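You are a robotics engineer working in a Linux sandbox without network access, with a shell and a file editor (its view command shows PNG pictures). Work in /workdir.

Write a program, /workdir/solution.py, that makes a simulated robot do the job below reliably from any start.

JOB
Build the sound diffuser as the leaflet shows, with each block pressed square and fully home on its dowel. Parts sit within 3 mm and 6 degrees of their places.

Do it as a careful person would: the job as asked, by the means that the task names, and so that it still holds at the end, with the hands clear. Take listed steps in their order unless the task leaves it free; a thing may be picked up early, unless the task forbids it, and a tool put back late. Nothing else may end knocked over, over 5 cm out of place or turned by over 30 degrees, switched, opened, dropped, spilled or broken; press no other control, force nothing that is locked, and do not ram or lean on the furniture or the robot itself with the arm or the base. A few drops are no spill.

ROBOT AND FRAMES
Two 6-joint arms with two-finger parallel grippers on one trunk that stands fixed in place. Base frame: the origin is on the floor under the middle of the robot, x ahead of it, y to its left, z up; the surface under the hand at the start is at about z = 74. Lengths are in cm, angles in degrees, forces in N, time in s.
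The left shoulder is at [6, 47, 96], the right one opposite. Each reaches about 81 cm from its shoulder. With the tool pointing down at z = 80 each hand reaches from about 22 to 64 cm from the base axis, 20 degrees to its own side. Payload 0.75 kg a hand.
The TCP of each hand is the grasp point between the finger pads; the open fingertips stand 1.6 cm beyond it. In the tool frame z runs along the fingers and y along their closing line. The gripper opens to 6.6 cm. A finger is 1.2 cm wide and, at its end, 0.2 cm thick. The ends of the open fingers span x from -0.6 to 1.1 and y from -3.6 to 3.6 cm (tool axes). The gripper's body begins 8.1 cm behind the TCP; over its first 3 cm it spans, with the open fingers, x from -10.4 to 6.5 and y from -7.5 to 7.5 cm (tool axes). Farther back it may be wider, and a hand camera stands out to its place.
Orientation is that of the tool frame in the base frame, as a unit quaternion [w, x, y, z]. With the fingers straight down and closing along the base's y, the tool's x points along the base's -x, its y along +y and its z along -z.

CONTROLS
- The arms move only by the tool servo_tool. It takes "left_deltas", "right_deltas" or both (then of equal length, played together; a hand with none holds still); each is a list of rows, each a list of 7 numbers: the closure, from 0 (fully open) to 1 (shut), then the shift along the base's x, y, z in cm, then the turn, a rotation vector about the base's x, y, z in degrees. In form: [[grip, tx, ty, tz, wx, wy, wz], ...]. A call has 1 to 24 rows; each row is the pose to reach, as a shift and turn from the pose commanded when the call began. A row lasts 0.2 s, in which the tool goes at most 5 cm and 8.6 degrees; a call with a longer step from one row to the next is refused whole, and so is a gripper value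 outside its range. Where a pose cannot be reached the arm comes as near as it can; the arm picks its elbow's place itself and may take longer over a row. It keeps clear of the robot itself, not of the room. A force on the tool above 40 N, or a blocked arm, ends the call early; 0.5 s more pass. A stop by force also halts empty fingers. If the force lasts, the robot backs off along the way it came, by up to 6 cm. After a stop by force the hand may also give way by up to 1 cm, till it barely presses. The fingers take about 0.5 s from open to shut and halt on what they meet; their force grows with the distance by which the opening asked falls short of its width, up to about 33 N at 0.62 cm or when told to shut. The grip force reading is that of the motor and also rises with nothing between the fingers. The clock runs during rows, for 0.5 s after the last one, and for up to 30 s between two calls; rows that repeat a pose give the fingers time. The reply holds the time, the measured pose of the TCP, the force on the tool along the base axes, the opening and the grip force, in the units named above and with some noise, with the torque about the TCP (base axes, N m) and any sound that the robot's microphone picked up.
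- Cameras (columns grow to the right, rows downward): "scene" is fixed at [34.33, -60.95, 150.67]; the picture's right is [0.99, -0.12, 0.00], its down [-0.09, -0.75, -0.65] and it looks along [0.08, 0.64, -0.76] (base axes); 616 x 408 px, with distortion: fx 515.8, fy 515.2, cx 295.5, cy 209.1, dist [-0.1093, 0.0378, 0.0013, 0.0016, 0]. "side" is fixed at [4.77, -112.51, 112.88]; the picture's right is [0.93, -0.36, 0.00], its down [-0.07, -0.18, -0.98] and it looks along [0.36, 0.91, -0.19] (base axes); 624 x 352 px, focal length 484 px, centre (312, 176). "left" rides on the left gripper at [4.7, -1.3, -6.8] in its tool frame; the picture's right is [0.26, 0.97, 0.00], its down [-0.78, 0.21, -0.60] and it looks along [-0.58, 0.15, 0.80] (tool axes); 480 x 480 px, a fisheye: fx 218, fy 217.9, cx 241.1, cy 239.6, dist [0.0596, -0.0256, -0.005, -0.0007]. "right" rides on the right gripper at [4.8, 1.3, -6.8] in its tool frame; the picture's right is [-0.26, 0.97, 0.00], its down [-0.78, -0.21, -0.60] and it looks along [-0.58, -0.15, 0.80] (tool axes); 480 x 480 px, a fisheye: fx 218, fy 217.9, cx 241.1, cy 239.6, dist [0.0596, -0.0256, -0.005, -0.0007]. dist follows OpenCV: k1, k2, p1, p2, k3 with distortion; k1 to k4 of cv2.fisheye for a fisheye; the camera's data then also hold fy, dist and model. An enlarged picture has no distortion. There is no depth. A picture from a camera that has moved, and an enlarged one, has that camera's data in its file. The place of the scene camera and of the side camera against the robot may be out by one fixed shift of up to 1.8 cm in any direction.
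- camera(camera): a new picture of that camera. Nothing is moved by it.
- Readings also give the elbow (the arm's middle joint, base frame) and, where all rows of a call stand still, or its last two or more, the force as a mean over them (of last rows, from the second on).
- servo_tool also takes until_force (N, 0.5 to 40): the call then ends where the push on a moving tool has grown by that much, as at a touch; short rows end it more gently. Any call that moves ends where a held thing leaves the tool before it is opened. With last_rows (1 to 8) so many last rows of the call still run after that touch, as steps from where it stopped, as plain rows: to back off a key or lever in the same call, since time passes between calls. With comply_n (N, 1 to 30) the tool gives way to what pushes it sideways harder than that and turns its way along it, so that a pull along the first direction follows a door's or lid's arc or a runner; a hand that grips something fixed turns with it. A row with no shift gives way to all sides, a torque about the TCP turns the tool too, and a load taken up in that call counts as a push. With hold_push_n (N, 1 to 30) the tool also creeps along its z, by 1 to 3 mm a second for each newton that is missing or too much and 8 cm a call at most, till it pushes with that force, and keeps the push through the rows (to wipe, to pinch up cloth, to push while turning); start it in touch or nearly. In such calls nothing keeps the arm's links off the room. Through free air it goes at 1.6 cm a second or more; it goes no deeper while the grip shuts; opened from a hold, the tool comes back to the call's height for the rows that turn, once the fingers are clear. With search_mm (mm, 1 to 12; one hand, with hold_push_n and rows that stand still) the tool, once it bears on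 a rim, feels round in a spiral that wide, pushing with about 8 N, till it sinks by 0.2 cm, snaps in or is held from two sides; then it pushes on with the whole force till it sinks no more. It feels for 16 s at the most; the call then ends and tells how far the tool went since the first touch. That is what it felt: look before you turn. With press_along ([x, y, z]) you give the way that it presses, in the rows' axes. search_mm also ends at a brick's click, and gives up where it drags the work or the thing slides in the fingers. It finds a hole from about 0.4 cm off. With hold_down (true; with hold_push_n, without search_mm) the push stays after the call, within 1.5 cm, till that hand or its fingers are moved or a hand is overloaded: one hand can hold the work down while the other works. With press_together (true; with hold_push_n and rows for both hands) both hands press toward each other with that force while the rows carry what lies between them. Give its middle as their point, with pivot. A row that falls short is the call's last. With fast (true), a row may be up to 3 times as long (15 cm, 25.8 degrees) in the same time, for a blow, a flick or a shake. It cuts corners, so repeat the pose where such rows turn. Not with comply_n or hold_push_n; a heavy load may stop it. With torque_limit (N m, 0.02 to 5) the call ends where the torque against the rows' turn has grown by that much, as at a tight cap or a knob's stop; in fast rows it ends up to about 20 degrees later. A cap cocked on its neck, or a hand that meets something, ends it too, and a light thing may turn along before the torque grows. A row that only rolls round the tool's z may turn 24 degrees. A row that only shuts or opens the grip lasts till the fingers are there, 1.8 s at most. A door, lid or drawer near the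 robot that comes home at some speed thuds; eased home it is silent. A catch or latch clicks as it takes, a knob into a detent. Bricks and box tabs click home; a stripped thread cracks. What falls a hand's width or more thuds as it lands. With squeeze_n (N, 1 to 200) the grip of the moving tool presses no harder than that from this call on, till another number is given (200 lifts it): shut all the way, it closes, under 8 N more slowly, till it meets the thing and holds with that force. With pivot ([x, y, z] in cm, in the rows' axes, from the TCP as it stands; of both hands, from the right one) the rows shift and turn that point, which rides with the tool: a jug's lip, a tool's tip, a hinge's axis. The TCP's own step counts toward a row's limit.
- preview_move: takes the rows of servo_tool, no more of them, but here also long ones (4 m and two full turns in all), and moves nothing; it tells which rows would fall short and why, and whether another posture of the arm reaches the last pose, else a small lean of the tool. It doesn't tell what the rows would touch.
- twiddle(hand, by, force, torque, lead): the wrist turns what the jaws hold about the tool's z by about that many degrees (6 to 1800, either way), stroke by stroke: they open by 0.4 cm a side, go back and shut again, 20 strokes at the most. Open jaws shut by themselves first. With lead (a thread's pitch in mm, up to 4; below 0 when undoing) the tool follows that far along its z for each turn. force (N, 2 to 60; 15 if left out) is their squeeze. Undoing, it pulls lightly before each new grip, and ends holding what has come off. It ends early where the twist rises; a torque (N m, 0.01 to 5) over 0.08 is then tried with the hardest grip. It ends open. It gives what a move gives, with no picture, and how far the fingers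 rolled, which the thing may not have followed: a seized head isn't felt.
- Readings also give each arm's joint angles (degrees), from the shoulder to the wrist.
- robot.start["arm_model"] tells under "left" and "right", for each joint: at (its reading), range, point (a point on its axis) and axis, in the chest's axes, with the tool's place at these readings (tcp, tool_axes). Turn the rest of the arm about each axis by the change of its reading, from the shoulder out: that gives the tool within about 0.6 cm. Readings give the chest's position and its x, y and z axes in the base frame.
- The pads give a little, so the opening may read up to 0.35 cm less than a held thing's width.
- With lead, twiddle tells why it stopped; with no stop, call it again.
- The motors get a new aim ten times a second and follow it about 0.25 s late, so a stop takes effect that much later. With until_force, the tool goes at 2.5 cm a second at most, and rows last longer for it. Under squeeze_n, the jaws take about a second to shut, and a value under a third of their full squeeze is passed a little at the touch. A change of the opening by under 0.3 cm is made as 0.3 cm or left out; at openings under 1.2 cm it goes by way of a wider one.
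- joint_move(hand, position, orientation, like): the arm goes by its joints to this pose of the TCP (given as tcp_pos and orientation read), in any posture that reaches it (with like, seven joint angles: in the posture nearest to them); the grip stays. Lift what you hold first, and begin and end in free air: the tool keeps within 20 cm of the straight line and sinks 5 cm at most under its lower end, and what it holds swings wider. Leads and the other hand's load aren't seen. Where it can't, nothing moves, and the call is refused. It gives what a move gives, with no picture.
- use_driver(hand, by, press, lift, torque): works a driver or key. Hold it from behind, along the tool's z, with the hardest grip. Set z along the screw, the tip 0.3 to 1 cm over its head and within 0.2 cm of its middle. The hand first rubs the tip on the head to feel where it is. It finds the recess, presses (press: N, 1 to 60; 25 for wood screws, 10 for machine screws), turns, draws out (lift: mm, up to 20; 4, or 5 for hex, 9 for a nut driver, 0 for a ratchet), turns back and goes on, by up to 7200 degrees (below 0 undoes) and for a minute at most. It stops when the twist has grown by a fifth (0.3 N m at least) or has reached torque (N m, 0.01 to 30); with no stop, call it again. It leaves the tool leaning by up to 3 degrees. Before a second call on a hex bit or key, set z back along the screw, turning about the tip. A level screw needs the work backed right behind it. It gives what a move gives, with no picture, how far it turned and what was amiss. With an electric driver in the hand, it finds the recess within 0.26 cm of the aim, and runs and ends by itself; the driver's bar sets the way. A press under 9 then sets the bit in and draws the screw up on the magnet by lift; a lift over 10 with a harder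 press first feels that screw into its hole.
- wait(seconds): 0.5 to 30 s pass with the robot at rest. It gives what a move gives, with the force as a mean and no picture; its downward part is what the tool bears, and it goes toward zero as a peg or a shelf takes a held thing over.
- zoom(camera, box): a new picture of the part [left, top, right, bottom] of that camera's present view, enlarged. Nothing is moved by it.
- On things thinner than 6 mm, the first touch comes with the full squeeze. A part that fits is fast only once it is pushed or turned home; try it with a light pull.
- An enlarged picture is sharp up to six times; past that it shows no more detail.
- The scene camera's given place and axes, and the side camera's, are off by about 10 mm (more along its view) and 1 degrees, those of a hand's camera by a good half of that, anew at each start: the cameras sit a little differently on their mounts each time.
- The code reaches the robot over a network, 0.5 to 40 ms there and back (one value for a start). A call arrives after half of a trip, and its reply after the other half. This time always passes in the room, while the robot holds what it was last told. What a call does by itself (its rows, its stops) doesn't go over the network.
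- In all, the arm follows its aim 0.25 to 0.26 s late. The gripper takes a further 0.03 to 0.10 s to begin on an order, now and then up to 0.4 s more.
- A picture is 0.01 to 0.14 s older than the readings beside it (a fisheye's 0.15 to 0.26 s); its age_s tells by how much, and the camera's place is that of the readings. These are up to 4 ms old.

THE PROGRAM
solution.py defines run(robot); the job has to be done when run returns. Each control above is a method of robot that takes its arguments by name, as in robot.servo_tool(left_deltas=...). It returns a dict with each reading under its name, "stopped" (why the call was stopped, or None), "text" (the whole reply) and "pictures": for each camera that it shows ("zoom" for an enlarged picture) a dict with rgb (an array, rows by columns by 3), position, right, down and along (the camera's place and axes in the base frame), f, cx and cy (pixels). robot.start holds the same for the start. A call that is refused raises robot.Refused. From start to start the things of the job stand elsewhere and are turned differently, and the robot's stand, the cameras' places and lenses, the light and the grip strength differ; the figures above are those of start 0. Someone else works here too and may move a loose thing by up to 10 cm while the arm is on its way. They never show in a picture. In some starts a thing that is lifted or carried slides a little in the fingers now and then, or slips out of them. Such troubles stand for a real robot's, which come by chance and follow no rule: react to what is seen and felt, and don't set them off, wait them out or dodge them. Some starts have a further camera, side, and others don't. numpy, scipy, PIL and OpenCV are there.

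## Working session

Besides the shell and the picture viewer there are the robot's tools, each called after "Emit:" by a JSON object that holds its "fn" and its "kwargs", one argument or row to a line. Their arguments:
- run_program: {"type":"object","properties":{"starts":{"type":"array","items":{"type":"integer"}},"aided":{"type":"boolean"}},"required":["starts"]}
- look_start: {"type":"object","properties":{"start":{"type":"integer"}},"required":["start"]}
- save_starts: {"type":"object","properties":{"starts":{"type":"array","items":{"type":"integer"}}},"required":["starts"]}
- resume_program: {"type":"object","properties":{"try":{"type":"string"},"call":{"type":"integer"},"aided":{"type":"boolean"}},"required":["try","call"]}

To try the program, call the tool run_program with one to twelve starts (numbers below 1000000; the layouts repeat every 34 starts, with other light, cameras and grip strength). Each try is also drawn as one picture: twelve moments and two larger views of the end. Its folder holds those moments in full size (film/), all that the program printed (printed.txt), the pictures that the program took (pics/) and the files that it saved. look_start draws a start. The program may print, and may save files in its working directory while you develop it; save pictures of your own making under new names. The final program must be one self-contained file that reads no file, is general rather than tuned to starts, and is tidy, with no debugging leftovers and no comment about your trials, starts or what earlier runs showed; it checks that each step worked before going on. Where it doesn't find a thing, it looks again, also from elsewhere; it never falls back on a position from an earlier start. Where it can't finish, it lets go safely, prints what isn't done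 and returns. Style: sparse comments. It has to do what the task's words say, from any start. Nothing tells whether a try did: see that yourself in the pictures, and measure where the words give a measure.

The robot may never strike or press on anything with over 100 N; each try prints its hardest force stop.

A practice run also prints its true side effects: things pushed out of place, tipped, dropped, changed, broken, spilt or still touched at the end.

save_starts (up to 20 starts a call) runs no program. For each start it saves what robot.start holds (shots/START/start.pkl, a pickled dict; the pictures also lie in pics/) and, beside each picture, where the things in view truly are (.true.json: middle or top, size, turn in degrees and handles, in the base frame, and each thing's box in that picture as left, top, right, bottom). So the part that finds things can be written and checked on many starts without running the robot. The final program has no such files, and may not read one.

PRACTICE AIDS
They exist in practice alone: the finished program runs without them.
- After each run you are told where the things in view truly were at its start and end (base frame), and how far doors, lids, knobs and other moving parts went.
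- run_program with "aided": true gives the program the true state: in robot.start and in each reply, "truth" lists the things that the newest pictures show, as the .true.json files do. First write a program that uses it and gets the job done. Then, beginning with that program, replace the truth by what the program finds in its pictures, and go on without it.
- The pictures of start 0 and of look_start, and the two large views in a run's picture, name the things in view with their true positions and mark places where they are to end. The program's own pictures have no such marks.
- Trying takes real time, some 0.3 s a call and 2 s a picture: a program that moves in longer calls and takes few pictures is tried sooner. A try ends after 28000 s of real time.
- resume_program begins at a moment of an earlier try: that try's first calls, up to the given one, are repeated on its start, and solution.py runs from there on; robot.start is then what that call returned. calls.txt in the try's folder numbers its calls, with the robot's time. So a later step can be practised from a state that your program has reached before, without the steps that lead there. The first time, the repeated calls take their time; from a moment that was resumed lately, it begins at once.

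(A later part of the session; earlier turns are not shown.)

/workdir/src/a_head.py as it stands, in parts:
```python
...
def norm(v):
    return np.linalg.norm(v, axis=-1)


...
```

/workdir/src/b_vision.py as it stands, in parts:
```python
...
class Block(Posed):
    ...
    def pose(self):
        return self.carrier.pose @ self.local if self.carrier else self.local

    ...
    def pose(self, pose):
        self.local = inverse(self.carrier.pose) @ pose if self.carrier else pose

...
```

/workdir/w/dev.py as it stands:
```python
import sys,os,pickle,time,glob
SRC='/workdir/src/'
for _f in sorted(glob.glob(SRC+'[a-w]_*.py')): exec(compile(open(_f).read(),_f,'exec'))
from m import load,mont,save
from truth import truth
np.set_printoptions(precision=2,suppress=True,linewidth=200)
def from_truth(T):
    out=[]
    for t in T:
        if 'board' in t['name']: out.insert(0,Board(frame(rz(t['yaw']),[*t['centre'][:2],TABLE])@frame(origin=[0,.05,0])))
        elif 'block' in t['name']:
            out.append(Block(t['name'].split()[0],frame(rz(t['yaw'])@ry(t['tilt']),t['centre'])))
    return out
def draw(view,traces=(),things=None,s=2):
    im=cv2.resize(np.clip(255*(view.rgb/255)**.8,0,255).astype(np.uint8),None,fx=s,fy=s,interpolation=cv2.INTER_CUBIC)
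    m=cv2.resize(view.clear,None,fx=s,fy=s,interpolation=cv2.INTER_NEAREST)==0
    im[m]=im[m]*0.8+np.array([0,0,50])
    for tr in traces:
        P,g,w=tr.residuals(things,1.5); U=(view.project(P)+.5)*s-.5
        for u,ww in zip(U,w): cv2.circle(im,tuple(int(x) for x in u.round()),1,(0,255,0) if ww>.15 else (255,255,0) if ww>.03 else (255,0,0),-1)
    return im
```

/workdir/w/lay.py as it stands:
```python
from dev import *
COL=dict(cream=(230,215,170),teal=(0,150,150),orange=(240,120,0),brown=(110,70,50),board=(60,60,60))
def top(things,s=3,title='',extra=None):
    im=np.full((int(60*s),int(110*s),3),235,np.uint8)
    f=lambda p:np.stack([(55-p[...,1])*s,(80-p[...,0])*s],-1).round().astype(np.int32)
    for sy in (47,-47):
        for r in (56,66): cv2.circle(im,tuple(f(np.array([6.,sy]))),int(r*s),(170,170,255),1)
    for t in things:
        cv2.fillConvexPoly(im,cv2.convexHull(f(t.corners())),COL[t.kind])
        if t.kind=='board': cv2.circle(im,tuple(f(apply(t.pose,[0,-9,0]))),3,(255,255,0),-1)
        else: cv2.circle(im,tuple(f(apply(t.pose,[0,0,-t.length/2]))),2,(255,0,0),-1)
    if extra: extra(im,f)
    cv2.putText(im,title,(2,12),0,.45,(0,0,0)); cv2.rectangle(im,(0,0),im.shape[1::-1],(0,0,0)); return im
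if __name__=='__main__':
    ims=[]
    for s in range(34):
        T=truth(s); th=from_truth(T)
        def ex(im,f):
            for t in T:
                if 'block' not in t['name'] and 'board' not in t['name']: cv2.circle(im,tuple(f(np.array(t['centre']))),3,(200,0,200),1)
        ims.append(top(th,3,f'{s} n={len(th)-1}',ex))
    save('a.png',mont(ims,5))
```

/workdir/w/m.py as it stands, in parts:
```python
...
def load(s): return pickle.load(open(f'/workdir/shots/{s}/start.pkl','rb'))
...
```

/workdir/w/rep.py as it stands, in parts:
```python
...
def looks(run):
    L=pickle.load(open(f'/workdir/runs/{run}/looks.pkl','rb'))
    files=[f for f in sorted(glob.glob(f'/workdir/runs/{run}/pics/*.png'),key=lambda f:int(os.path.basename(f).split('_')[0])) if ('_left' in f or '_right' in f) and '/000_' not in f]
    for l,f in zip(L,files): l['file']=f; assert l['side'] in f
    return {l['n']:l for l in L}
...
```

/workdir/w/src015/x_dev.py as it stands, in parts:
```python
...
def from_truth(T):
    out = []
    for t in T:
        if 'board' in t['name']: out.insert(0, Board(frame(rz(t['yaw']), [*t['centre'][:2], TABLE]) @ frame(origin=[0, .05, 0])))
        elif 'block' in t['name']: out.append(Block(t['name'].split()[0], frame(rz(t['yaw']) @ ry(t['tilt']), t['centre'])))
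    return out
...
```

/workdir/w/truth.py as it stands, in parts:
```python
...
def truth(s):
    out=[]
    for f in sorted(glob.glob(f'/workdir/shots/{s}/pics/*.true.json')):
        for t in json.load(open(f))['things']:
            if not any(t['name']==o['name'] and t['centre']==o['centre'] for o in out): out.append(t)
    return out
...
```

```bash
cd /workdir/runs; awk '$1>=60 && $1<=98 || $1>=625 && $1<=860' 019_start1/out.txt | cut -c1-190 | head -90; grep -A1 '^35' ../w/o1.txt
```

```text
  62    v012 c44 l n13 sup 0.95/156 slack 0.02/0.06
  66    v013 c46 l n13 sup 0.90/351 slack 0.01/0.03
  70    v014 c48 l n13 sup 0.91/501 slack 0.04/0.12
  70 SURVEYED [-61.5   22.25  70.81] cr2.5/6.0 cr2.5/4.9 cr2.5/3.0 cr2.5/3.0 te2.5/0.5 te2.5/0.0 te1.9/1.9 or2.5/3.0 or2.5/0.0 br2.5/0.0 or2.5/5.1 br2.5/4.0 or2.5/4.0
  70 SEARCH 0 [4, 3, 4, 2] board 2.5
  74    v015 c50 l n13 sup 0.93/260 slack 0.05/0.16
  74 SEARCH 1 [4, 3, 4, 2] board 2.5
  86    v016 c55 r n13 sup 0.91/422 slack 0.06/0.15
  86 SEARCH 2 [4, 3, 4, 2] board 2.5
  91    v017 c57 r n13 sup 0.00/0 slack 0.00/0.00
  91 SEARCH 3 [4, 3, 4, 2] board 2.5
  94    v018 c60 r n14 sup 0.91/443 slack 0.13/0.31 +brown(62.3,-33.9,76.0)
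  94 SEARCH 4 [4, 3, 4, 2] board 2.5
  97    v019 c63 r n14 sup 0.95/347 slack 0.04/0.20
  97 FETCH aside right orange(36.4,-32.1,76.0) cost 1.0 tilt 0 open 5.0 hole 0.0 q [ 26.  22. 123.   1.  34.  60.]
 625       press 16  F [-2.6 -3.8 25. ] miss [ 0.08 -0.1  -0.08]
 626       press 26  F [ 9.6  6.7 35.8] miss [ 0.08 -0.11 -0.09]
 629    v131 c437 r n14 sup 0.96/486 slack 0.03/0.07
 629    fixed [ 0.03 -0.   -0.05 -0.19 -0.22 -0.06]
 629 UNBLOCK cream inf
 629 FETCH aside right orange(35.6,-31.9,76.0) cost 2.1 tilt 15 open 5.0 hole 3.0 q [ 36.  23. 123. -22.  39. 125.]
 633    v132 c439 r n14 sup 0.91/291 slack 0.12/0.27 board(42.7,-12.7,74.0)0.5
 634    v133 c441 r n14 sup 0.94/260 slack 0.06/0.07
 636       line miss [0.05 0.   0.15]
 637       gap 3.91
 639    v134 c445 r n14 sup 0.90/132 slack 0.08/0.11 load 0.93 [0. 0. 0.]
 639 PLACE lying [ 40.31 -35.14] tilt 15
 642    v135 c447 r n14 sup 0.87/236 slack 0.08/0.09 load 0.89 [ 0.   -0.    0.09]
 645       line miss [0.02 0.07 0.15]
 647    v136 c451 r n14 sup 0.94/377 slack 0.08/0.12
 647 UNBLOCK cream inf
 647 FETCH aside left orange(65.7,16.7,76.0) cost 5.8 tilt 31 open 6.6 hole 4.0 q [-23.  59.  53. -16.  39.  88.]
 656    v137 c455 l n14 sup 0.85/218 slack 0.09/0.19
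 658    v138 c457 l n14 sup 0.81/245 slack 0.10/0.13 board(42.8,-12.7,74.0)0.6
 660       line miss [-0.08  0.06 -0.25]
 661       gap 3.97
 663    v139 c461 l n14 sup 0.87/26 slack 0.01/0.02 load 0.63 [0. 0. 0.]
 663 PLACE lying [44.76 13.45] tilt 12
 675    v140 c465 l n14 sup 0.77/64 slack 0.04/0.09 load 0.72 [ 0.   -0.08  1.14]
 677       line miss [ 0.18 -0.11  0.2 ]
 680    v141 c469 l n14 sup 0.78/205 slack 0.02/0.08 brown(50.0,6.3,80.1)0.4
 680 SEARCH 0 [4, 3, 4, 2] board 2.5
 686    v142 c472 r n14 sup 0.95/187 slack 0.13/0.22
 686 SEARCH 1 [4, 3, 4, 2] board 2.5
 688    v143 c474 r n14 sup 0.84/387 slack 0.08/0.21
 688 SEARCH 2 [4, 3, 4, 2] board 2.5
 691    v144 c476 r n14 sup 0.90/434 slack 0.07/0.25
 691 SEARCH 3 [4, 3, 4, 2] board 2.5
 698    v145 c479 l n14 sup 0.84/63 slack 0.10/0.17
 698 SEARCH 4 [4, 3, 4, 2] board 2.5
 705    v146 c482 r n14 sup 0.90/380 slack 0.07/0.17
 705 UNBLOCK cream inf
 705 SLIDE right [ 0. -1.  0.] 0.76 tilt 0 from [ 42.75 -12.69] -78.47883256778786
 714    v147 c486 r n14 sup 0.89/466 slack 0.05/0.06
 715    v148 c488 r n14 sup 0.88/453 slack 0.03/0.15
 717       line miss [-0.11  0.05 -0.02]
 718       gap 0.74
 720       line miss [-0.14  0.52  0.02]
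 722 SEARCH 0 [4, 3, 4, 3] board -0.5
 726    v149 c496 r n14 sup 0.92/562 slack 0.03/0.08
 726 SEARCH 1 [4, 3, 4, 3] board 0.8
 736    v150 c499 l n14 sup 0.90/597 slack 0.03/0.10
 736 UNBLOCK cream inf
 736 FETCH aside right brown(47.1,-29.0,76.0) cost 1.5 tilt 15 open 5.0 hole 4.0 q [ 27.  31. 108. -16.  29.  50.]
 744    v151 c502 r n14 sup 0.92/345 slack 0.04/0.03
 746    v152 c504 r n14 sup 0.89/288 slack 0.03/0.08
 748       line miss [0.02 0.04 0.12]
 749       gap 3.91
 751    v153 c508 r n14 sup 0.83/163 slack 0.04/0.09 load 0.96 [0. 0. 0.]
 751 PLACE lying [ 60.42 -23.49] tilt 15
 755    v154 c510 r n14 sup 0.63/43 slack 0.07/0.08 load 0.93 [ 0.    0.01 -0.12]
 757       line miss [ 0.02 -0.06  0.14]
 759    v155 c514 r n14 sup 0.89/174 slack 0.09/0.08
 759 UNBLOCK cream inf
 759 NUDGE cream(65.0,3.9,75.5)
 772    v156 c519 l n14 sup 0.80/244 slack 0.04/0.15
 774       line miss [-0.03  0.01 -0.12]
 776       line miss [-0.1   0.02 -0.22]
 783    v157 c526 l n14 sup 0.84/108 slack 0.02/0.03
 783 UNBLOCK cream inf
 783 NUDGE cream(65.6,2.8,75.5)
 795    v158 c530 l n14 sup 0.82/237 slack 0.05/0.20
 798       line miss [-0.   -0.09  0.09]
 800       line miss [-0.03  0.05 -0.  ]
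 809    drop cream(66.1,2.0,75.5)
 809    v159 c539 l n14 sup 0.93/415 slack 0.05/0.13 +cream(66.4,1.2,75.5)
 809 UNBLOCK cream inf
 809 NUDGE cream(66.4,1.2,75.5)
 809 SEARCH 0 [4, 3, 4, 3] board 2.5
 812    v160 c541 l n14 sup 0.90/388 slack 0.04/0.10
35 left 12 mv 7 park 5  sim 256 cpu 4 r [-13.   0.]
   |park Rbr(57,-26)c1.5 t0 >ly(55,-49)t1 |park Rcr(39,-20)c0.9 t0 >up(55,-28)t0 |park Rte(39,-12)c1.0 t0 >ly(43,-51)t1 |park Ror(39,-3)c1.7 t0 >ly(36,-52)t0 |park Ror(64,-25)c2.4 t30 >up(48,5)t61 |SLIDE r [-13.   0.] |Rcr(55,-28)c0.4 t15 >S11 t15 |Rcr(46,-27)c0.4 t15 >S22 t15 |Lcr(50,14)c0.5 t15
```

```bash
cd /workdir/w; cat > t2.py <<'E'
from mock import *
print(load(1)['arm_model']['left']['range'] if 'range' in load(1)['arm_model']['left'] else load(1)['arm_model']['left'])
B=np.array([[6,-47.],[6,47]])
for s in range(34):
    o=[(b.kind[:2],b.pose[:2,3],round(float(norm(b.pose[:2,3]-B).min()),1)) for b in from_truth(truth(s))[1:] if norm(b.pose[:2,3]-B).min()>70.5]
    if o: print(s,*o)
from rep import looks
L=looks('019_start1'); print([ (l['error'][[1,2,4,6,7,8]]) for l in L.values() if l['side']=='left'][-1])
for r in ('019_start0','019_start8','019_start9','019_start1'):
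    L=pickle.load(open(f'/workdir/runs/{r}/looks.pkl','rb')); print(r,[[l['error'][[0,1,2,4,6,7,8]] for l in L if l['side']==s][-1] for s in ('left','right')],np.max([l['joints'] for l in L],0))
E
python t2.py; grep -rn "preview" ../src/x8.py | head -3; sed -n 1,30p ../src/x8.py | cut -c1-200 | head -30
```

```text
[[-175.0, 175.0], [-104.0, 70.0], [0.0, 0.0], [2.0, 178.0], [-175.0, 175.0], [-105.0, 126.0], [-175.0, 175.0]]
0 ('or', array([62.7,  2.6]), 72.0)
1 ('cr', array([64.9,  3.9]), 73.0)
4 ('br', array([63.1, -2. ]), 72.7)
5 ('br', array([63.9, -3.7]), 72.3)
6 ('br', array([62.4, -4.5]), 70.6)
11 ('br', array([63.2, -1.8]), 72.9)
12 ('or', array([63.3,  3.1]), 72.2)
14 ('or', array([68.8, 13.9]), 71.0)
15 ('cr', array([63. , -2.2]), 72.5)
16 ('br', array([63. , -5.5]), 70.5)
17 ('te', array([63.5, -3.6]), 72.0)
20 ('br', array([69.6, 12.9]), 72.2)
26 ('or', array([65.4,  0.1]), 75.7)
29 ('te', array([63.2, -2. ]), 72.8)
33 ('or', array([61.1, -2.1]), 71.1)
[-0.03 -0.02  0.24  0.13  0.    0.04]
019_start0 [array([ 0.06,  0.29, -0.28, -0.65, -0.18,  0.05,  0.05]), array([-0.84, -0.27,  0.  ,  0.3 ,  0.41, -0.21, -0.01])] [ 72.62  61.83 138.87 111.05 104.26 155.92]
019_start8 [array([ 0.61,  0.17, -0.25,  1.24,  0.08,  0.17,  0.3 ]), array([ 1.21,  0.24, -0.04,  1.35, -0.  ,  0.2 ,  0.15])] [ 70.07  61.1  142.11 105.94  99.3  153.62]
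019_start9 [array([ 0.71, -0.24,  0.11, -0.29,  0.13,  0.29,  0.05]), array([-0.71, -0.14,  0.33,  0.25,  0.07, -0.14,  0.13])] [ 68.89  65.62 134.9   89.24 108.73 149.57]
019_start1 [array([-0.5 , -0.03, -0.02,  0.24,  0.13,  0.  ,  0.04]), array([ 0.27, -0.04, -0.1 ,  0.88,  0.16,  0.02,  0.01])] [ 66.27  64.77 137.65  76.99  91.82 160.93]
22:            try: t=robot.preview_move(**{side+'_deltas':rows})['text']

import pickle
def run(robot):
    out=[]; rng=np.random.default_rng(0)
    for side in ('left','right'):
        arm=Arm(robot,side); start=tool_pose(arm.joints,arm.base); n=0
        while n<170:
            y=-arm.sign*rng.uniform(-12,45); z=rng.uniform(76,100)
            R=rz(rng.uniform(0,360))@ry(180-rng.uniform(0,62))@rz(rng.uniform(0,360))
            P=frame(R,np.c_[np.arange(46,21,-2.),np.full(13,y),np.full(13,z)])
            q=joint_angles(P,arm.base); ok=((q>LOW+1)&(q<HIGH-1)).all(1)
            ok&=np.r_[True,np.abs(np.diff(q,axis=0)).max(1)<30]
            if not ok[-3]: continue
            last=10
            while last<12 and ok[last+1]: last+=1
            first=10
            while first>0 and ok[first-1]: first-=1
            if first>4: continue
            way=tool_pose(np.linspace(arm.joints,q[first],11)[1:],arm.base)
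            poses=np.concatenate([way,P[first+1:last+1]])
            rows=[[0,*map(float,between(start,p))] for p in poses]
            try: t=robot.preview_move(**{side+'_deltas':rows})['text']
            except robot.Refused as e: t='REFUSED %s'%e
            out.append((side,poses,t)); n+=1
    pickle.dump(out,open('body.pkl','wb'))
    print([o[2][:300] for o in out if 'body' in o[2]][:2],out[0][2][:300])
run_=run
```

```bash
cd /workdir/src; wc -l *.py; cat a_head.py; cat b_vision.py
```

```text
   152 a_head.py
   575 b_vision.py
   203 c_arm.py
   259 d_map.py
   364 e_plan.py
   465 f_job.py
    19 x1.py
    26 x2.py
    36 x3.py
    21 x4.py
    67 x5.py
    32 x6.py
    17 x7.py
    27 x8.py
    88 x_base.py
    19 x_dev.py
    97 x_log.py
  2467 total
"""Builds the sound diffuser of the leaflet: 14 blocks pressed onto the dowels of the board."""
import itertools

import cv2
import numpy as np
from scipy.linalg import block_diag
from scipy.spatial.transform import Rotation

TABLE = 74.0
SIDE = 4.0
LENGTH = {"cream": 3.0, "teal": 6.0, "orange": 9.0, "brown": 12.0}
STEPS = ("cream", "teal", "orange", "brown")
# The leaflet's view from above; the yellow plate lies below the last row.
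PLAN = ((None, "brown", "orange", "cream"),
        ("orange", "cream", "teal", "brown"),
        ("teal", "brown", "cream", "orange"),
        ("cream", "orange", None, "teal"))
CELLS = [(r, c) for r in range(4) for c in range(4) if PLAN[r][c]]
COUNT = {kind: sum(row.count(kind) for row in PLAN) for kind in STEPS}
PITCH, OUTER, INNER = 4.15, 9.55, 8.35
FEET, FLOOR, RIM, DOWEL_TOP, DOWEL_RADIUS = 0.3, 2.0, 2.5, 3.5, 0.38
EX, EY, EZ = np.eye(3)


# ---------------------------------------------------------------- geometry

def rot(vector):
    return Rotation.from_rotvec(np.radians(vector)).as_matrix()


def rotvec(matrix):
    return np.degrees(Rotation.from_matrix(matrix).as_rotvec())


def axis_rot(axis, angle):
    """Rotation matrices about a coordinate axis, for one angle or an array of them."""
    a = np.radians(angle)
    i, j = (axis + 1) % 3, (axis + 2) % 3
    out = np.zeros(np.shape(a) + (3, 3))
    out[..., axis, axis] = 1
    out[..., i, i] = out[..., j, j] = np.cos(a)
    out[..., j, i] = np.sin(a)
    out[..., i, j] = -np.sin(a)
    return out


def rx(angle):
    return axis_rot(0, angle)


def ry(angle):
    return axis_rot(1, angle)


def rz(angle):
    return axis_rot(2, angle)


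def frame(rotation=np.eye(3), origin=(0, 0, 0)):
    rotation, origin = np.asarray(rotation), np.asarray(origin, float)
    out = np.zeros(np.broadcast_shapes(rotation.shape[:-2], origin.shape[:-1]) + (4, 4))
    out[..., :3, :3], out[..., :3, 3], out[..., 3, 3] = rotation, origin, 1
    return out


def inverse(pose):
    back = np.swapaxes(pose[..., :3, :3], -1, -2)
    return frame(back, -(back @ pose[..., :3, 3:])[..., 0])


def apply(pose, points):
    return np.asarray(points) @ pose[:3, :3].T + pose[:3, 3]


def nudged(pose, step):
    """The pose shifted by step[:3] and turned about its own origin by step[3:], in world axes."""
    step = np.asarray(step, float)
    turns = rot(step[..., 3:].reshape(-1, 3)).reshape(step.shape[:-1] + (3, 3))
    return frame(turns @ pose[..., :3, :3], pose[..., :3, 3] + step[..., :3])


def shifted(pose, shift):
    return frame(pose[..., :3, :3], pose[..., :3, 3] + np.asarray(shift, float))


def between(start, end):
    return np.r_[end[:3, 3] - start[:3, 3], rotvec(end[:3, :3] @ start[:3, :3].T)]


def norm(v):
    return np.linalg.norm(v, axis=-1)


def unit(v):
    return v / np.maximum(norm(v), 1e-9)[..., None]


def heading(v):
    return np.degrees(np.arctan2(v[..., 1], v[..., 0]))


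def wrap(angle, period=360.0):
    return (angle + period / 2) % period - period / 2


def cell_centre(cell):
    return np.array([(cell[1] - 1.5) * PITCH, (1.5 - cell[0]) * PITCH, 0.0])


def seat_pose(kind, cell):
    """In the board's frame."""
    return frame(origin=cell_centre(cell) + (FLOOR + LENGTH[kind] / 2) * EZ)


def spread(*errors):
    return np.diag(np.square(np.array(errors, float)))


def resting(shift, turn):
    return spread(shift, shift, 0.003, 0.01, 0.01, turn)


def lattice(half, counts):
    return np.array(list(itertools.product(*[np.linspace(-h, h, n) for h, n in zip(half, counts)])))


def ground(step, height=TABLE):
    """A grid over the part of the table that the arms can reach."""
    x, y = np.meshgrid(np.arange(24, 80, step), np.arange(-66, 66, step), indexing="ij")
    return np.stack([x, y, np.full_like(x, height, float)], -1)


MESH = 0.25
GRID = ground(MESH)


def on_grid(points):
    return tuple(np.clip((points[..., k] - GRID[0, 0, k]) / MESH + 0.5, 0, GRID.shape[k] - 1).astype(int) for k in (0, 1))


def grown(layer, radius):
    return cv2.dilate(layer, cv2.getStructuringElement(cv2.MORPH_ELLIPSE, (2 * round(radius / MESH) + 1,) * 2))


def shrunk(mask, radius):
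    return 1 - grown(1 - mask, radius)


def footprint(corners, margin=0.0):
    mask = np.zeros(GRID.shape[:2], np.uint8)
    cv2.fillConvexPoly(mask, cv2.convexHull(np.int32(np.column_stack(on_grid(corners)[::-1]))), 1)
    return grown(mask, margin)

# ---------------------------------------------------------------- things

def box_edges(half, lift=0.0):
    """Rows of start, end and the two face normals for the twelve edges of a box."""
    out = []
    for a in range(3):
        b, c = (a + 1) % 3, (a + 2) % 3
        for sb, sc in itertools.product((-1, 1), repeat=2):
            first, second = sb * np.eye(3)[b], sc * np.eye(3)[c]
            middle = first * half[b] + second * half[c] + lift * EZ
            run = np.eye(3)[a] * half[a]
            out.append([middle - run, middle + run, first, second])
    return np.array(out)


CORNERS = np.array(list(itertools.product((-1, 1), repeat=3)), float)


class Posed:
    """Something with a pose that a fit may shift and turn."""
    size = 6
    carrier, proven = None, False

    def nudge(self, step):
        self.pose = nudged(self.pose, step)


class Block(Posed):
    """Its frame lies in its middle; z runs from the hole to the top."""
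    DRIFT = resting(0.02, 0.15)

    def __init__(self, kind, pose):
        self.kind, self.local = kind, pose
        self.length = LENGTH[kind]
        self.half = np.array([SIDE, SIDE, self.length]) / 2
        self.edges = box_edges(self.half)
        self.cell, self.failures = None, []
        self.presses = self.peeks = self.stuck = 0
        self.hole_odds = self.trust = 0.0

    @property
    def pose(self):
        return self.carrier.pose @ self.local if self.carrier else self.local

    @pose.setter
    def pose(self, pose):
        self.local = inverse(self.carrier.pose) @ pose if self.carrier else pose

    def ride(self, carrier):
        pose = self.pose
        self.carrier = carrier
        self.pose = pose

    def weigh_hole(self, odds):
        """Adds evidence that the hole is where the frame has it, and turns the frame round if need be."""
        self.hole_odds = np.clip(self.hole_odds + odds, -8, 8)
        if self.hole_odds < 0:
            self.local, self.hole_odds = self.local @ frame(rx(180)), -self.hole_odds

    def setbacks(self, poses, turns=False):
        """A cost for each pose near which something has failed with this block."""
        tried = np.reshape(self.failures, (-1, 1, 4, 4))
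        near = norm((tried - poses)[..., :3, 3]) < 4
        return 1.5 * (near & (not turns or norm((tried - poses)[..., :3, :3]).sum(-1) < 0.7)).sum(0)

    def boxes(self):
        return [(self.pose, self.half)]

    def corners(self):
        return apply(self.pose, CORNERS * self.half)

    def points(self):
        return apply(self.pose, lattice(self.half, (3, 3, 5)))

    def outline(self, eye):
        return self.edges, np.full(12, CLASSES.index(self.kind))


class Board(Posed):
    """Its frame lies on the table under its middle; the yellow plate is on its -y side."""
    kind = "board"
    DRIFT = resting(0.02, 0.05)

    def __init__(self, pose):
        self.pose, self.trust, self.plate_odds = pose, 0.0, np.zeros(4)
        self.dowels = np.array([cell_centre(c) for c in CELLS])
        inner = []
        for turn in rz(np.arange(4) * 90.0):
            ends = np.array([[INNER, -INNER, RIM], [INNER, INNER, RIM], EZ, -EX])
            inner.append(ends @ turn.T)
        self.edges = np.concatenate([box_edges([OUTER, OUTER, (RIM - FEET) / 2], (RIM + FEET) / 2), inner])

    def boxes(self):
        out = [(self.pose @ frame(origin=FLOOR / 2 * EZ), np.array([OUTER, OUTER, FLOOR / 2]))]
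        for turn in rz(np.arange(4) * 90.0):
            middle = turn @ [(OUTER + INNER) / 2, 0, RIM / 2]
            out.append((self.pose @ frame(turn, middle), np.array([(OUTER - INNER) / 2, OUTER, RIM / 2])))
        return out

    def corners(self):
        return apply(self.pose, (CORNERS + EZ) * [OUTER, OUTER, RIM / 2])

    def outline(self, eye):
        """The frame's edges and, as seen from eye, the flanks and heads of the dowels."""
        toward = unit((eye - self.dowels) * [1, 1, 0])
        across = np.cross(EZ, toward)
        up = np.broadcast_to(EZ, toward.shape)
        shoulder = self.dowels + (DOWEL_TOP - 0.08) * EZ
        steep = unit(eye - shoulder)[:, 2:] > 0.97
        rows = []
        for sign in (-1, 1):
            flank = sign * across * DOWEL_RADIUS
            rows.append([self.dowels + flank + (FLOOR + 0.3) * EZ, shoulder + flank, toward, sign * across - toward])
        for angle in (-60, 0, 60, 120, 180, 240):
            out = -toward @ rz(angle).T
            run = 0.16 * np.cross(EZ, out)
            point = shoulder + DOWEL_RADIUS * out
            shown = steep | (abs(angle) < 90)
            rows.append([point - run * shown, point + run * shown, up, out - 3 * up])
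        rows = np.concatenate([np.stack(r, axis=1) for r in rows])
        kinds = np.r_[np.full(len(self.edges), NEUTRAL), np.full(len(rows), CLASSES.index("cream"))]
        return np.concatenate([self.edges, rows]), kinds


def hidden(points, eye, boxes):
    """Which of the points lie behind one of the boxes as seen from eye."""
    if not boxes:
        return np.zeros(len(points), bool)
    poses = np.array([b[0] for b in boxes])
    halves = np.array([b[1] for b in boxes])[:, None] - 0.03
    start = (points[None] - poses[:, None, :3, 3]) @ poses[:, :3, :3]
    run = (eye - points)[None] @ poses[:, :3, :3]
    run = np.where(np.abs(run) < 1e-9, 1e-9, run)
    a, b = (-halves - start) / run, (halves - start) / run
    enter, leave = np.minimum(a, b).max(-1), np.maximum(a, b).min(-1)
    return ((enter < leave) & (leave > 0) & (enter < 1)).any(0)


# ---------------------------------------------------------------- pictures

CLASSES = ("cream", "teal", "orange", "brown", "neutral", "wood")
NEUTRAL = 4
# Log red and log blue against green, relative to the grey table: mean, spread along and across the hue.
HUES = {"cream": ((0.125, -0.29), 0.07, 0.03), "teal": ((-0.62, -0.01), 0.2, 0.06),
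        "orange": ((0.59, -0.57), 0.17, 0.09), "brown": ((0.26, -0.16), 0.09, 0.045),
        "neutral": ((0.0, 0.02), 0.05, 0.045), "wood": ((0.195, -0.27), 0.05, 0.025)}


class View(Posed):
    """A picture with its lens and its pose (camera to world)."""

    def __init__(self, picture):
        self.rgb = np.asarray(picture["rgb"], np.float32)
        self.focal = np.array([picture["f"], picture.get("fy", picture["f"])], float)
        self.centre = np.array([picture["cx"], picture["cy"]], float)
        self.model, self.dist = picture.get("model"), picture.get("dist")
        u, _, vt = np.linalg.svd(np.column_stack([picture[k] for k in ("right", "down", "along")]))
        self.pose = frame(u @ vt, picture["position"])
        self.clear = np.zeros(self.rgb.shape[:2], np.uint8)
        self.clear[2:-2, 2:-2] = 1
        if self.model == "fisheye":
            rows, columns = np.indices(self.clear.shape)
            self.clear[np.hypot(columns - self.centre[0], rows - self.centre[1]) > 1.1 * self.focal[0]] = 0
        self.hue = self.shares = None

    def lens(self, points):
        """Pixels of points given in the camera's frame."""
        xy, z = points[..., :2], points[..., 2]
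        if self.model == "fisheye":
            r = np.maximum(norm(xy), 1e-9)
            angle = np.arctan2(r, z)
            bent = angle * np.polyval(np.r_[self.dist[::-1], 1], np.minimum(angle, 1.3) ** 2)
            flat = xy * (bent / r)[..., None]
        else:
            flat = xy / np.maximum(z, 1e-3)[..., None]
            if self.model == "radial":
                k1, k2, p1, p2, k3 = self.dist
                x, y = flat[..., 0], flat[..., 1]
                r2 = np.minimum(x * x + y * y, 1.0)
                skew = np.stack([2 * p1 * x * y + p2 * (r2 + 2 * x * x), p1 * (r2 + 2 * y * y) + 2 * p2 * x * y], -1)
                flat = flat * np.polyval([k3, k2, k1, 1], r2)[..., None] + skew * (r2 < 1)[..., None]
        return flat * self.focal + self.centre

    def project(self, points):
        return self.lens((np.asarray(points) - self.pose[:3, 3]) @ self.pose[:3, :3])

    def rays(self, pixels):
        flat = (np.asarray(pixels, float) - self.centre) / self.focal
        guess = flat.copy()
        for _ in range(6):
            if self.model == "fisheye":
                r = np.maximum(norm(guess), 1e-9)[..., None]
                local = np.concatenate([guess * np.sin(r) / r, np.cos(r)], -1)
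            else:
                local = np.concatenate([guess, np.ones_like(guess[..., :1])], -1)
            guess += flat - (self.lens(local) - self.centre) / self.focal
        return unit(local) @ self.pose[:3, :3].T

    def on_plane(self, pixels, height):
        rays = self.rays(pixels)
        return self.pose[:3, 3] + rays * ((height - self.pose[2, 3]) / np.minimum(rays[..., 2], -1e-3))[..., None]

    def pick(self, image, pixels):
        """Interpolated values at the pixels; zero outside the picture."""
        flat = np.clip(pixels, -9, 9999).reshape(-1, 2).astype(np.float32)
        count = len(flat)
        grid = np.resize(flat, (count // 1000 + 1, 1000, 2)) if count else np.zeros((1, 1, 2), np.float32)
        values = cv2.remap(image, grid, None, cv2.INTER_LINEAR)
        return values.reshape((-1,) + image.shape[2:])[:count].reshape(pixels.shape[:-1] + image.shape[2:])

    def is_clear(self, pixels):
        return self.pick(self.clear, pixels) > 0

    def hull(self, corners):
        """The outline in pixels of a convex thing."""
        steps = np.linspace(0, 1, 9)[:, None, None]
        pairs = np.array(list(itertools.combinations(corners, 2)))
        pixels = self.project(pairs[:, 0] + steps * (pairs[:, 1] - pairs[:, 0])).reshape(-1, 2)
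        return cv2.convexHull(np.clip(pixels, -3000, 3000).round().astype(np.int32))

    def cover(self, mask, corners, value, margin=0):
        outline = self.hull(corners)
        cv2.fillConvexPoly(mask, outline, value)
        if margin:
            cv2.polylines(mask, [outline], True, value, 2 * margin)

    def chroma(self):
        if self.hue is None:
            smooth = np.log(cv2.GaussianBlur(self.rgb, (0, 0), 0.8) + 4)
            self.hue = smooth[..., ::2] - smooth[..., 1:2]
        return self.hue

    def classify(self, grey):
        """Each pixel's shares of the colour classes, given the hue of the grey table."""
        hue = self.chroma() - np.float32(grey)
        grain = (1.0 / (self.rgb[..., 1] + 8)) ** 2
        odds = []
< truncated lines 410-480 >
...>= left) & (middle > right))
        offset = steps[6:-6] + 0.25 * np.clip((right - left) / np.maximum(2 * middle - left - right, 1e-6), -1, 1)
        best = np.argsort(-score, axis=1)[:, :4]
        rows = np.arange(count)[:, None]
        self.offsets, self.scores = offset[rows, best], score[rows, best]

    def residuals(self, things, width):
        """For each point: its place, the way to the likeliest picture edge, and the weight of that."""
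        poses = np.array([t.pose for t in things])[self.owner]
        points = np.einsum("eij,ej->ei", poses[:, :3, :3], self.local) + poses[:, :3, 3]
        moved = ((self.view.project(points) - self.pixels) * self.normal).sum(1)
        gaps = self.offsets - moved[:, None]
        weights = self.scores / (1 + (gaps / width) ** 2) ** 2
        best = weights.argmax(1)[:, None]
        return points, np.take_along_axis(gaps, best, 1)[:, 0], np.take_along_axis(weights, best, 1)[:, 0]

    def support(self, things, width=1.5):
        """Per thing: the number of visible outline points and the share of them that the picture bears out."""
        _, gaps, weights = self.residuals(things, width)
        outline = ~self.crease
        count = np.bincount(self.owner[outline], minlength=len(things))
        good = np.bincount(self.owner[outline], np.minimum(weights[outline] / 0.3, 1), len(things))
        return count, good / np.maximum(count, 1)


def adjust(views, things, movers, covariance, schedule, others=(), moved=None):
    """Shifts the movers till the edges of the things meet those in the pictures.

    covariance is that of the movers' errors (cm and degrees, world axes) and schedule lists how many
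    pixels each pass searches. Returns the last traces and the new covariance.
    """
    starts = np.cumsum([0] + [m.size for m in movers])
    slot = dict(zip(movers, starts))
    stiffness = np.linalg.inv(covariance)
    moved = np.zeros(starts[-1]) if moved is None else moved
    owners = [t if t in slot else t.carrier if t.carrier in slot else None for t in things]
    columns = np.array([slot.get(o, -1) for o in owners])
    for reach in schedule:
        boxes = [b for t in (*things, *others) for b in t.boxes()]
        traces = [Trace(v, things, boxes, reach) for v in views]
        for width in np.geomspace(max(reach * 0.8, 1.3), max(reach * 0.35, 1.0), 4):
            matrix, pull = stiffness.copy(), -stiffness @ moved
            origins = np.array([(o or t).pose[:3, 3] for o, t in zip(owners, things)])
            for trace in traces:
                view = trace.view
                points, gaps, weights = trace.residuals(things, width)
                shifts = view.project(points[:, None] + 1e-3 * np.eye(3)) - view.project(points)[:, None]
                slope = np.einsum("eij,ej->ei", shifts, trace.normal) / 1e-3
                rows = np.zeros((len(points), len(moved)))
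                if view in slot:
                    lever = points - view.pose[:3, 3]
                    rows[:, slot[view]:slot[view] + 6] = -np.c_[slope, np.radians(np.cross(lever, slope))]
                free = np.flatnonzero(columns[trace.owner] >= 0)
                lever = points[free] - origins[trace.owner[free]]
                rows[free[:, None], columns[trace.owner[free], None] + np.arange(6)] = \
                    np.c_[slope[free], np.radians(np.cross(lever, slope[free]))]
                weighted = rows.T * weights / width ** 2
                matrix += weighted @ rows
                pull += weighted @ gaps
            step = np.linalg.solve(matrix, pull)
            moved = moved + step
            for m in movers:
                m.nudge(step[slot[m]:slot[m] + m.size])
    return traces, np.linalg.inv(matrix)


SCATTER = np.random.default_rng(0).normal(size=(2000, 6)) * np.linspace(0, 1.3, 2000)[:, None] ** 0.3


def best_step(view, things, others, mover, covariance):
    """Of many likely steps of the mover, the one that puts the things' colours where the picture has them."""
    trace = Trace(view, things, [b for t in (*things, *others) for b in t.boxes()], 1)
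    use = np.flatnonzero(~trace.crease & (trace.kinds != NEUTRAL))
    if len(use) < 12:
        return np.zeros(6)
    use = use[::len(use) // 250 + 1]
    points, inset, kinds = trace.residuals(things, 1)[0][use], 3.0 * trace.normal[use], trace.kinds[use]
    steps = SCATTER @ np.linalg.cholesky(covariance).T
    change = nudged(mover.pose, steps) @ inverse(mover.pose)
    to_view = inverse(view.pose) @ (inverse(change) if mover is view else change)
    pixels = view.lens(np.einsum("sij,pj->psi", to_view[:, :3, :3], points) + to_view[:, :3, 3])
    gain = view.share(kinds, pixels - inset[:, None]) - view.share(kinds, pixels + inset[:, None])
    return steps[np.argmax(gain.mean(0) - 0.001 * norm(SCATTER) ** 2)]


def fit(view, thing, others, covariance, reach=8):
    """Fits one thing to a picture; returns the share of its outline that is borne out."""
    traces, _ = adjust([view], [thing], [thing], covariance, (reach, reach / 2, 2), others)
    count, support = traces[0].support([thing])
    return support[0] * min(1.0, count[0] / 15)


# ---------------------------------------------------------------- finding things

def plate_evidence(view, pose, boxes):
    """For each quarter turn of the board's frame: 1 if the yellow plate shows where it would lie, -1 if not."""
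    plate = np.array([[x, -(OUTER + INNER) / 2, RIM + 0.05] for x in np.linspace(-1.5, 1.5, 5)])
    points = apply(pose, plate @ rz(-90.0 * np.arange(4))).reshape(-1, 3)
    pixels = view.project(points)
    hue = view.pick(view.chroma(), pixels)
    yellow = (hue[:, 1] < -0.55) & (hue[:, 0] < 0.45)
    return (view.is_clear(pixels) * ~hidden(points, view.pose[:3, 3], boxes) * (2 * yellow - 1)).reshape(4, 5).mean(1)


def find_board(view, earlier=None, riders=()):
    """The board's pose, from its dark frame, its dowels and its plate, or None."""
    step, points = 0.7, ground(0.7, TABLE + RIM - 0.5)
    pixels = view.project(points)
    clear = np.float32(view.is_clear(pixels))
    light = np.log(view.pick(cv2.blur(view.rgb[..., 1], (3, 3)), pixels) + 5)
    neutral = view.pick(view.shares[NEUTRAL], pixels)
    padded = [np.pad(a, 24) for a in (clear, light, neutral)]

    def beside(offset):
        i, j = 24 + np.round(offset[:2] / step).astype(int)
        return [a[i:i + clear.shape[0], j:j + clear.shape[1]] for a in padded]

    guesses = []
    for yaw in range(0, 90, 4):
        gain, seen = np.zeros((2,) + clear.shape)
        for turn, along in itertools.product(rz(yaw + 90.0 * np.arange(4)), np.linspace(-8, 8, 7)):
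            inner, outer = beside(turn @ [OUTER - 0.9, along, 0]), beside(turn @ [OUTER + 1.6, along, 0])
            gain += inner[0] * outer[0] * inner[2] * np.clip(outer[1] - inner[1], -0.3, 0.6)
            seen += inner[0] * outer[0]
        score = gain / (seen + 8)
        guesses.append((score.max(), yaw, points.reshape(-1, 3)[score.argmax()]))
    best, found = 0.0, None
    for _, yaw, point in sorted(guesses, key=lambda g: -g[0])[:3]:
        for turn in rz(yaw + 90.0 * np.arange(4)):
            board = Board(frame(turn, [*point[:2], TABLE]))
            twins = [Block(b.kind, b.local) for b in riders]
            for twin in twins:
                twin.carrier = board
            things = [board] + twins
            traces, _ = adjust([view], things, [board], spread(1, 1, 1, 2, 2, 4), (12, 7, 4, 2))
            count, support = traces[0].support(things)
            alike = earlier is not None and earlier[:3, 0] @ board.pose[:3, 0] > 0.7
            seen = count @ support / (count.sum() + 20)
            score = seen + 0.3 * plate_evidence(view, board.pose, [])[0] + 0.2 * alike
            if seen > 0.6 and score > best:
                best, found = score, board.pose
    return found


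def outline_gain(view, kind, poses, free):
    """For each pose of a block: how well its outline parts the block's colour from the rest."""
    block, own = Block(kind, None), view.shares[CLASSES.index(kind)]
    start, end, first, second = block.edges.transpose(1, 0, 2)
    eyes = (inverse(poses) @ view.pose[:, 3])[:, None, :3] - start
    pose, edge = np.nonzero(((eyes * first).sum(-1) > 0) != ((eyes * second).sum(-1) > 0))
    along = start[edge, None] + np.array([0.14, 0.38, 0.62, 0.86])[:, None] * (end - start)[edge, None]
    outward = 0.35 * (first + second)[edge, None]
    to_view = (inverse(view.pose) @ poses)[pose]
    inner, outer = (view.lens(p @ to_view[:, :3, :3].transpose(0, 2, 1) + to_view[:, None, :3, 3])
                    for p in (along - outward, along + outward))
    weight = (view.pick(free, inner) > 0) * view.is_clear(outer) * norm(end - start)[edge, None]
    contrast = norm(np.log(view.pick(view.rgb, inner) + 10) - np.log(view.pick(view.rgb, outer) + 10))
    gain = view.pick(own, inner) * np.clip(np.maximum(1 - view.pick(own, outer), 0.8 * contrast), 0, 1)
    seen = np.bincount(pose, weight.sum(1), len(poses))
    whole = np.bincount(pose, 4 * norm(end - start)[edge], len(poses))
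    return np.bincount(pose, (gain * weight).sum(1), len(poses)) / np.maximum(seen, 0.75 * whole + 1e-6)


def unexplained(view, kind, known):
    free = view.clear.copy()
    for thing in known:
        if thing.kind == kind:
            view.cover(free, thing.corners(), 0)
    return free


def find_blocks(view, kind, known, area):
    """Blocks of a kind that rest on that area of the table and are none of the known things, each with its support."""
    free, own = unexplained(view, kind, known), view.shares[CLASSES.index(kind)]
    poses = []
    for height, turns in ((SIDE / 2, rz(np.arange(0, 180, 10)) @ ry(90)), (LENGTH[kind] / 2, rz(np.arange(0, 90, 10)))):
        middles = ground(0.7, TABLE + height).reshape(-1, 3)
        middles = middles[(norm(middles - view.pose[:3, 3]) < 55) & (area[on_grid(middles)] > 0)]
        middles = middles[view.pick(own * free, view.project(middles)) > 0.3]
        core = view.pick(own * free, view.project(middles[:, None] + 1.1 * np.vstack([np.eye(3), -np.eye(3)]))).mean(1)
        ring = view.pick(own, view.project(middles[:, None] + 7 * rz(np.arange(0, 360, 30))[..., 0])).mean(1)
        order = np.argsort(ring - core)[:300]
        poses.append(frame(turns, middles[order[(core - ring / 2)[order] > 0.35], None]).reshape(-1, 4, 4))
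    poses, found = np.concatenate(poses), []
    if not len(poses):
        return found
    gains = outline_gain(view, kind, poses, free) + 0.08 * (kind == "cream") * poses[:, 2, 2]
    for _ in range(10):
        if gains.max() < 0.35:
            break
        block = Block(kind, poses[gains.argmax()])
        gains[norm(poses[:, :3, 3] - block.pose[:3, 3]) < 1.5] = 0
        others = known + [b for b, _ in found]
        support = fit(view, block, others, resting(0.5, 5))
        if kind == "cream" and block.pose[2, 2] < 0.5:
            upright = Block(kind, frame(rz(heading(block.pose[:3, 2])), block.pose[:3, 3] - 0.5 * EZ))
            seen = fit(view, upright, others, resting(0.7, 5), 12)
            block, support = (upright, seen) if seen > support - 0.12 else (block, support)
        if support > 0.55 and not any(overlap(block, other) for other in others):
            found.append((block, support))
            view.cover(free, block.corners(), 0)
            gains *= view.pick(free, view.project(poses[:, :3, 3]))
    return found


def find_stray(view, kind, known, area, seats, dice):
    """Like find_blocks, for one block that is at one of the seats or has come to lie any way on other things."""
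    free = unexplained(view, kind, known)
    blobs = cv2.erode(np.uint8(view.shares[CLASSES.index(kind)] * free > 0.5), np.ones((9, 9)))
    pixels = np.argwhere(blobs)[:, ::-1]
    if len(pixels) < 20:
        return []
    middles = view.on_plane(dice.choice(pixels, 200000), TABLE + dice.uniform(2, 17, 200000))
    beside = np.any([footprint(t.corners(), 3.0) for t in known], axis=0) * area
    middles = middles[(beside[on_grid(middles)] > 0) & (norm(middles - view.pose[:3, 3]) < 40)][:30000]
    if len(middles) < 100:
        return []
    poses = frame(Rotation.from_quat(dice.normal(size=(len(middles), 4))).as_matrix(), middles)
    for keep, scale in ((400, 1.0), (200, 0.7), (100, 0.45), (60, 0.3)):
        poses = poses[np.argsort(-outline_gain(view, kind, poses, free))[:keep]]
        steps = dice.normal(size=(6000 // keep, keep, 6)) * scale * [0.6, 0.6, 1.2, 12, 12, 12]
        poses = np.concatenate([poses, nudged(poses, steps).reshape(-1, 4, 4)])
    found = []
    for pose in [*poses[np.argsort(-outline_gain(view, kind, poses, free))[:200:20]], *seats]:
        block = Block(kind, pose)
        support = fit(view, block, known, spread(1, 1, 1, 10, 10, 10))
        if support > 0.7 and block.corners()[:, 2].min() > TABLE - 0.7 and not any(overlap(block, t) for t in known):
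            found.append((block, support))
    return sorted(found, key=lambda f: -f[1])[:1]


def overlap(block, other):
    points = apply(block.pose, np.vstack([CORNERS * (block.half - 0.7), np.linspace(-EZ, EZ, 7) * (block.half - 1)]))
    return any((np.abs(apply(inverse(pose), points)) < half).all(1).any() for pose, half in other.boxes())


DISC = np.stack(np.meshgrid(np.linspace(-1.5, 1.5, 25), np.linspace(-1.5, 1.5, 25)), -1)


class EndFace:
    """The end of a block that faces the camera, as far as it shows."""

    def __init__(self, view, block, boxes):
        eye = apply(inverse(block.pose), view.pose[:3, 3])
        self.end = np.sign(eye[2])
        sight = eye - self.end * block.half * EZ
        facing = self.end * unit(sight)[2]
        self.points = apply(block.pose, np.dstack([DISC, np.full(DISC.shape[:2], self.end * block.half[2])]))
        self.span = facing / norm(sight)
        self.shown = facing > 0.25 and self.span > 0.008
        if self.shown:
            covered = hidden(self.points.reshape(-1, 3), view.pose[:3, 3], boxes).reshape(DISC.shape[:2])
            free = view.is_clear(view.project(self.points)) & ~covered
            self.ring = free & (norm(DISC) > 0.75) & (norm(DISC) < 1.5)
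            self.shown = free[norm(DISC) < 0.9].all() and self.ring.sum() > 200

    def evidence(self, view):
        """Log odds that the hole is in the block's -z end."""
        sharpness = self.span * view.focal[0]
        smooth = cv2.GaussianBlur(view.rgb.sum(-1), (0, 0), max(0.3, 0.06 * sharpness))
        light = np.log(view.pick(smooth, view.project(self.points)) + 15)
        x, y = DISC[..., 0], DISC[..., 1]
        terms = np.dstack([np.ones_like(x), x, y, x * y, x * x - y * y])
        light -= terms @ np.linalg.lstsq(terms[self.ring], light[self.ring], rcond=None)[0]
        spot, grain = np.sqrt(np.mean(light[norm(DISC) < 0.5] ** 2)), light[self.ring].std()
        weight = np.interp(grain, [0.08, 0.16], [1, 0]) * np.interp(sharpness, [2, 7], [0, 1])
        return -self.end * weight * np.clip(6 * np.log(spot / 0.1), -3, 4)
```

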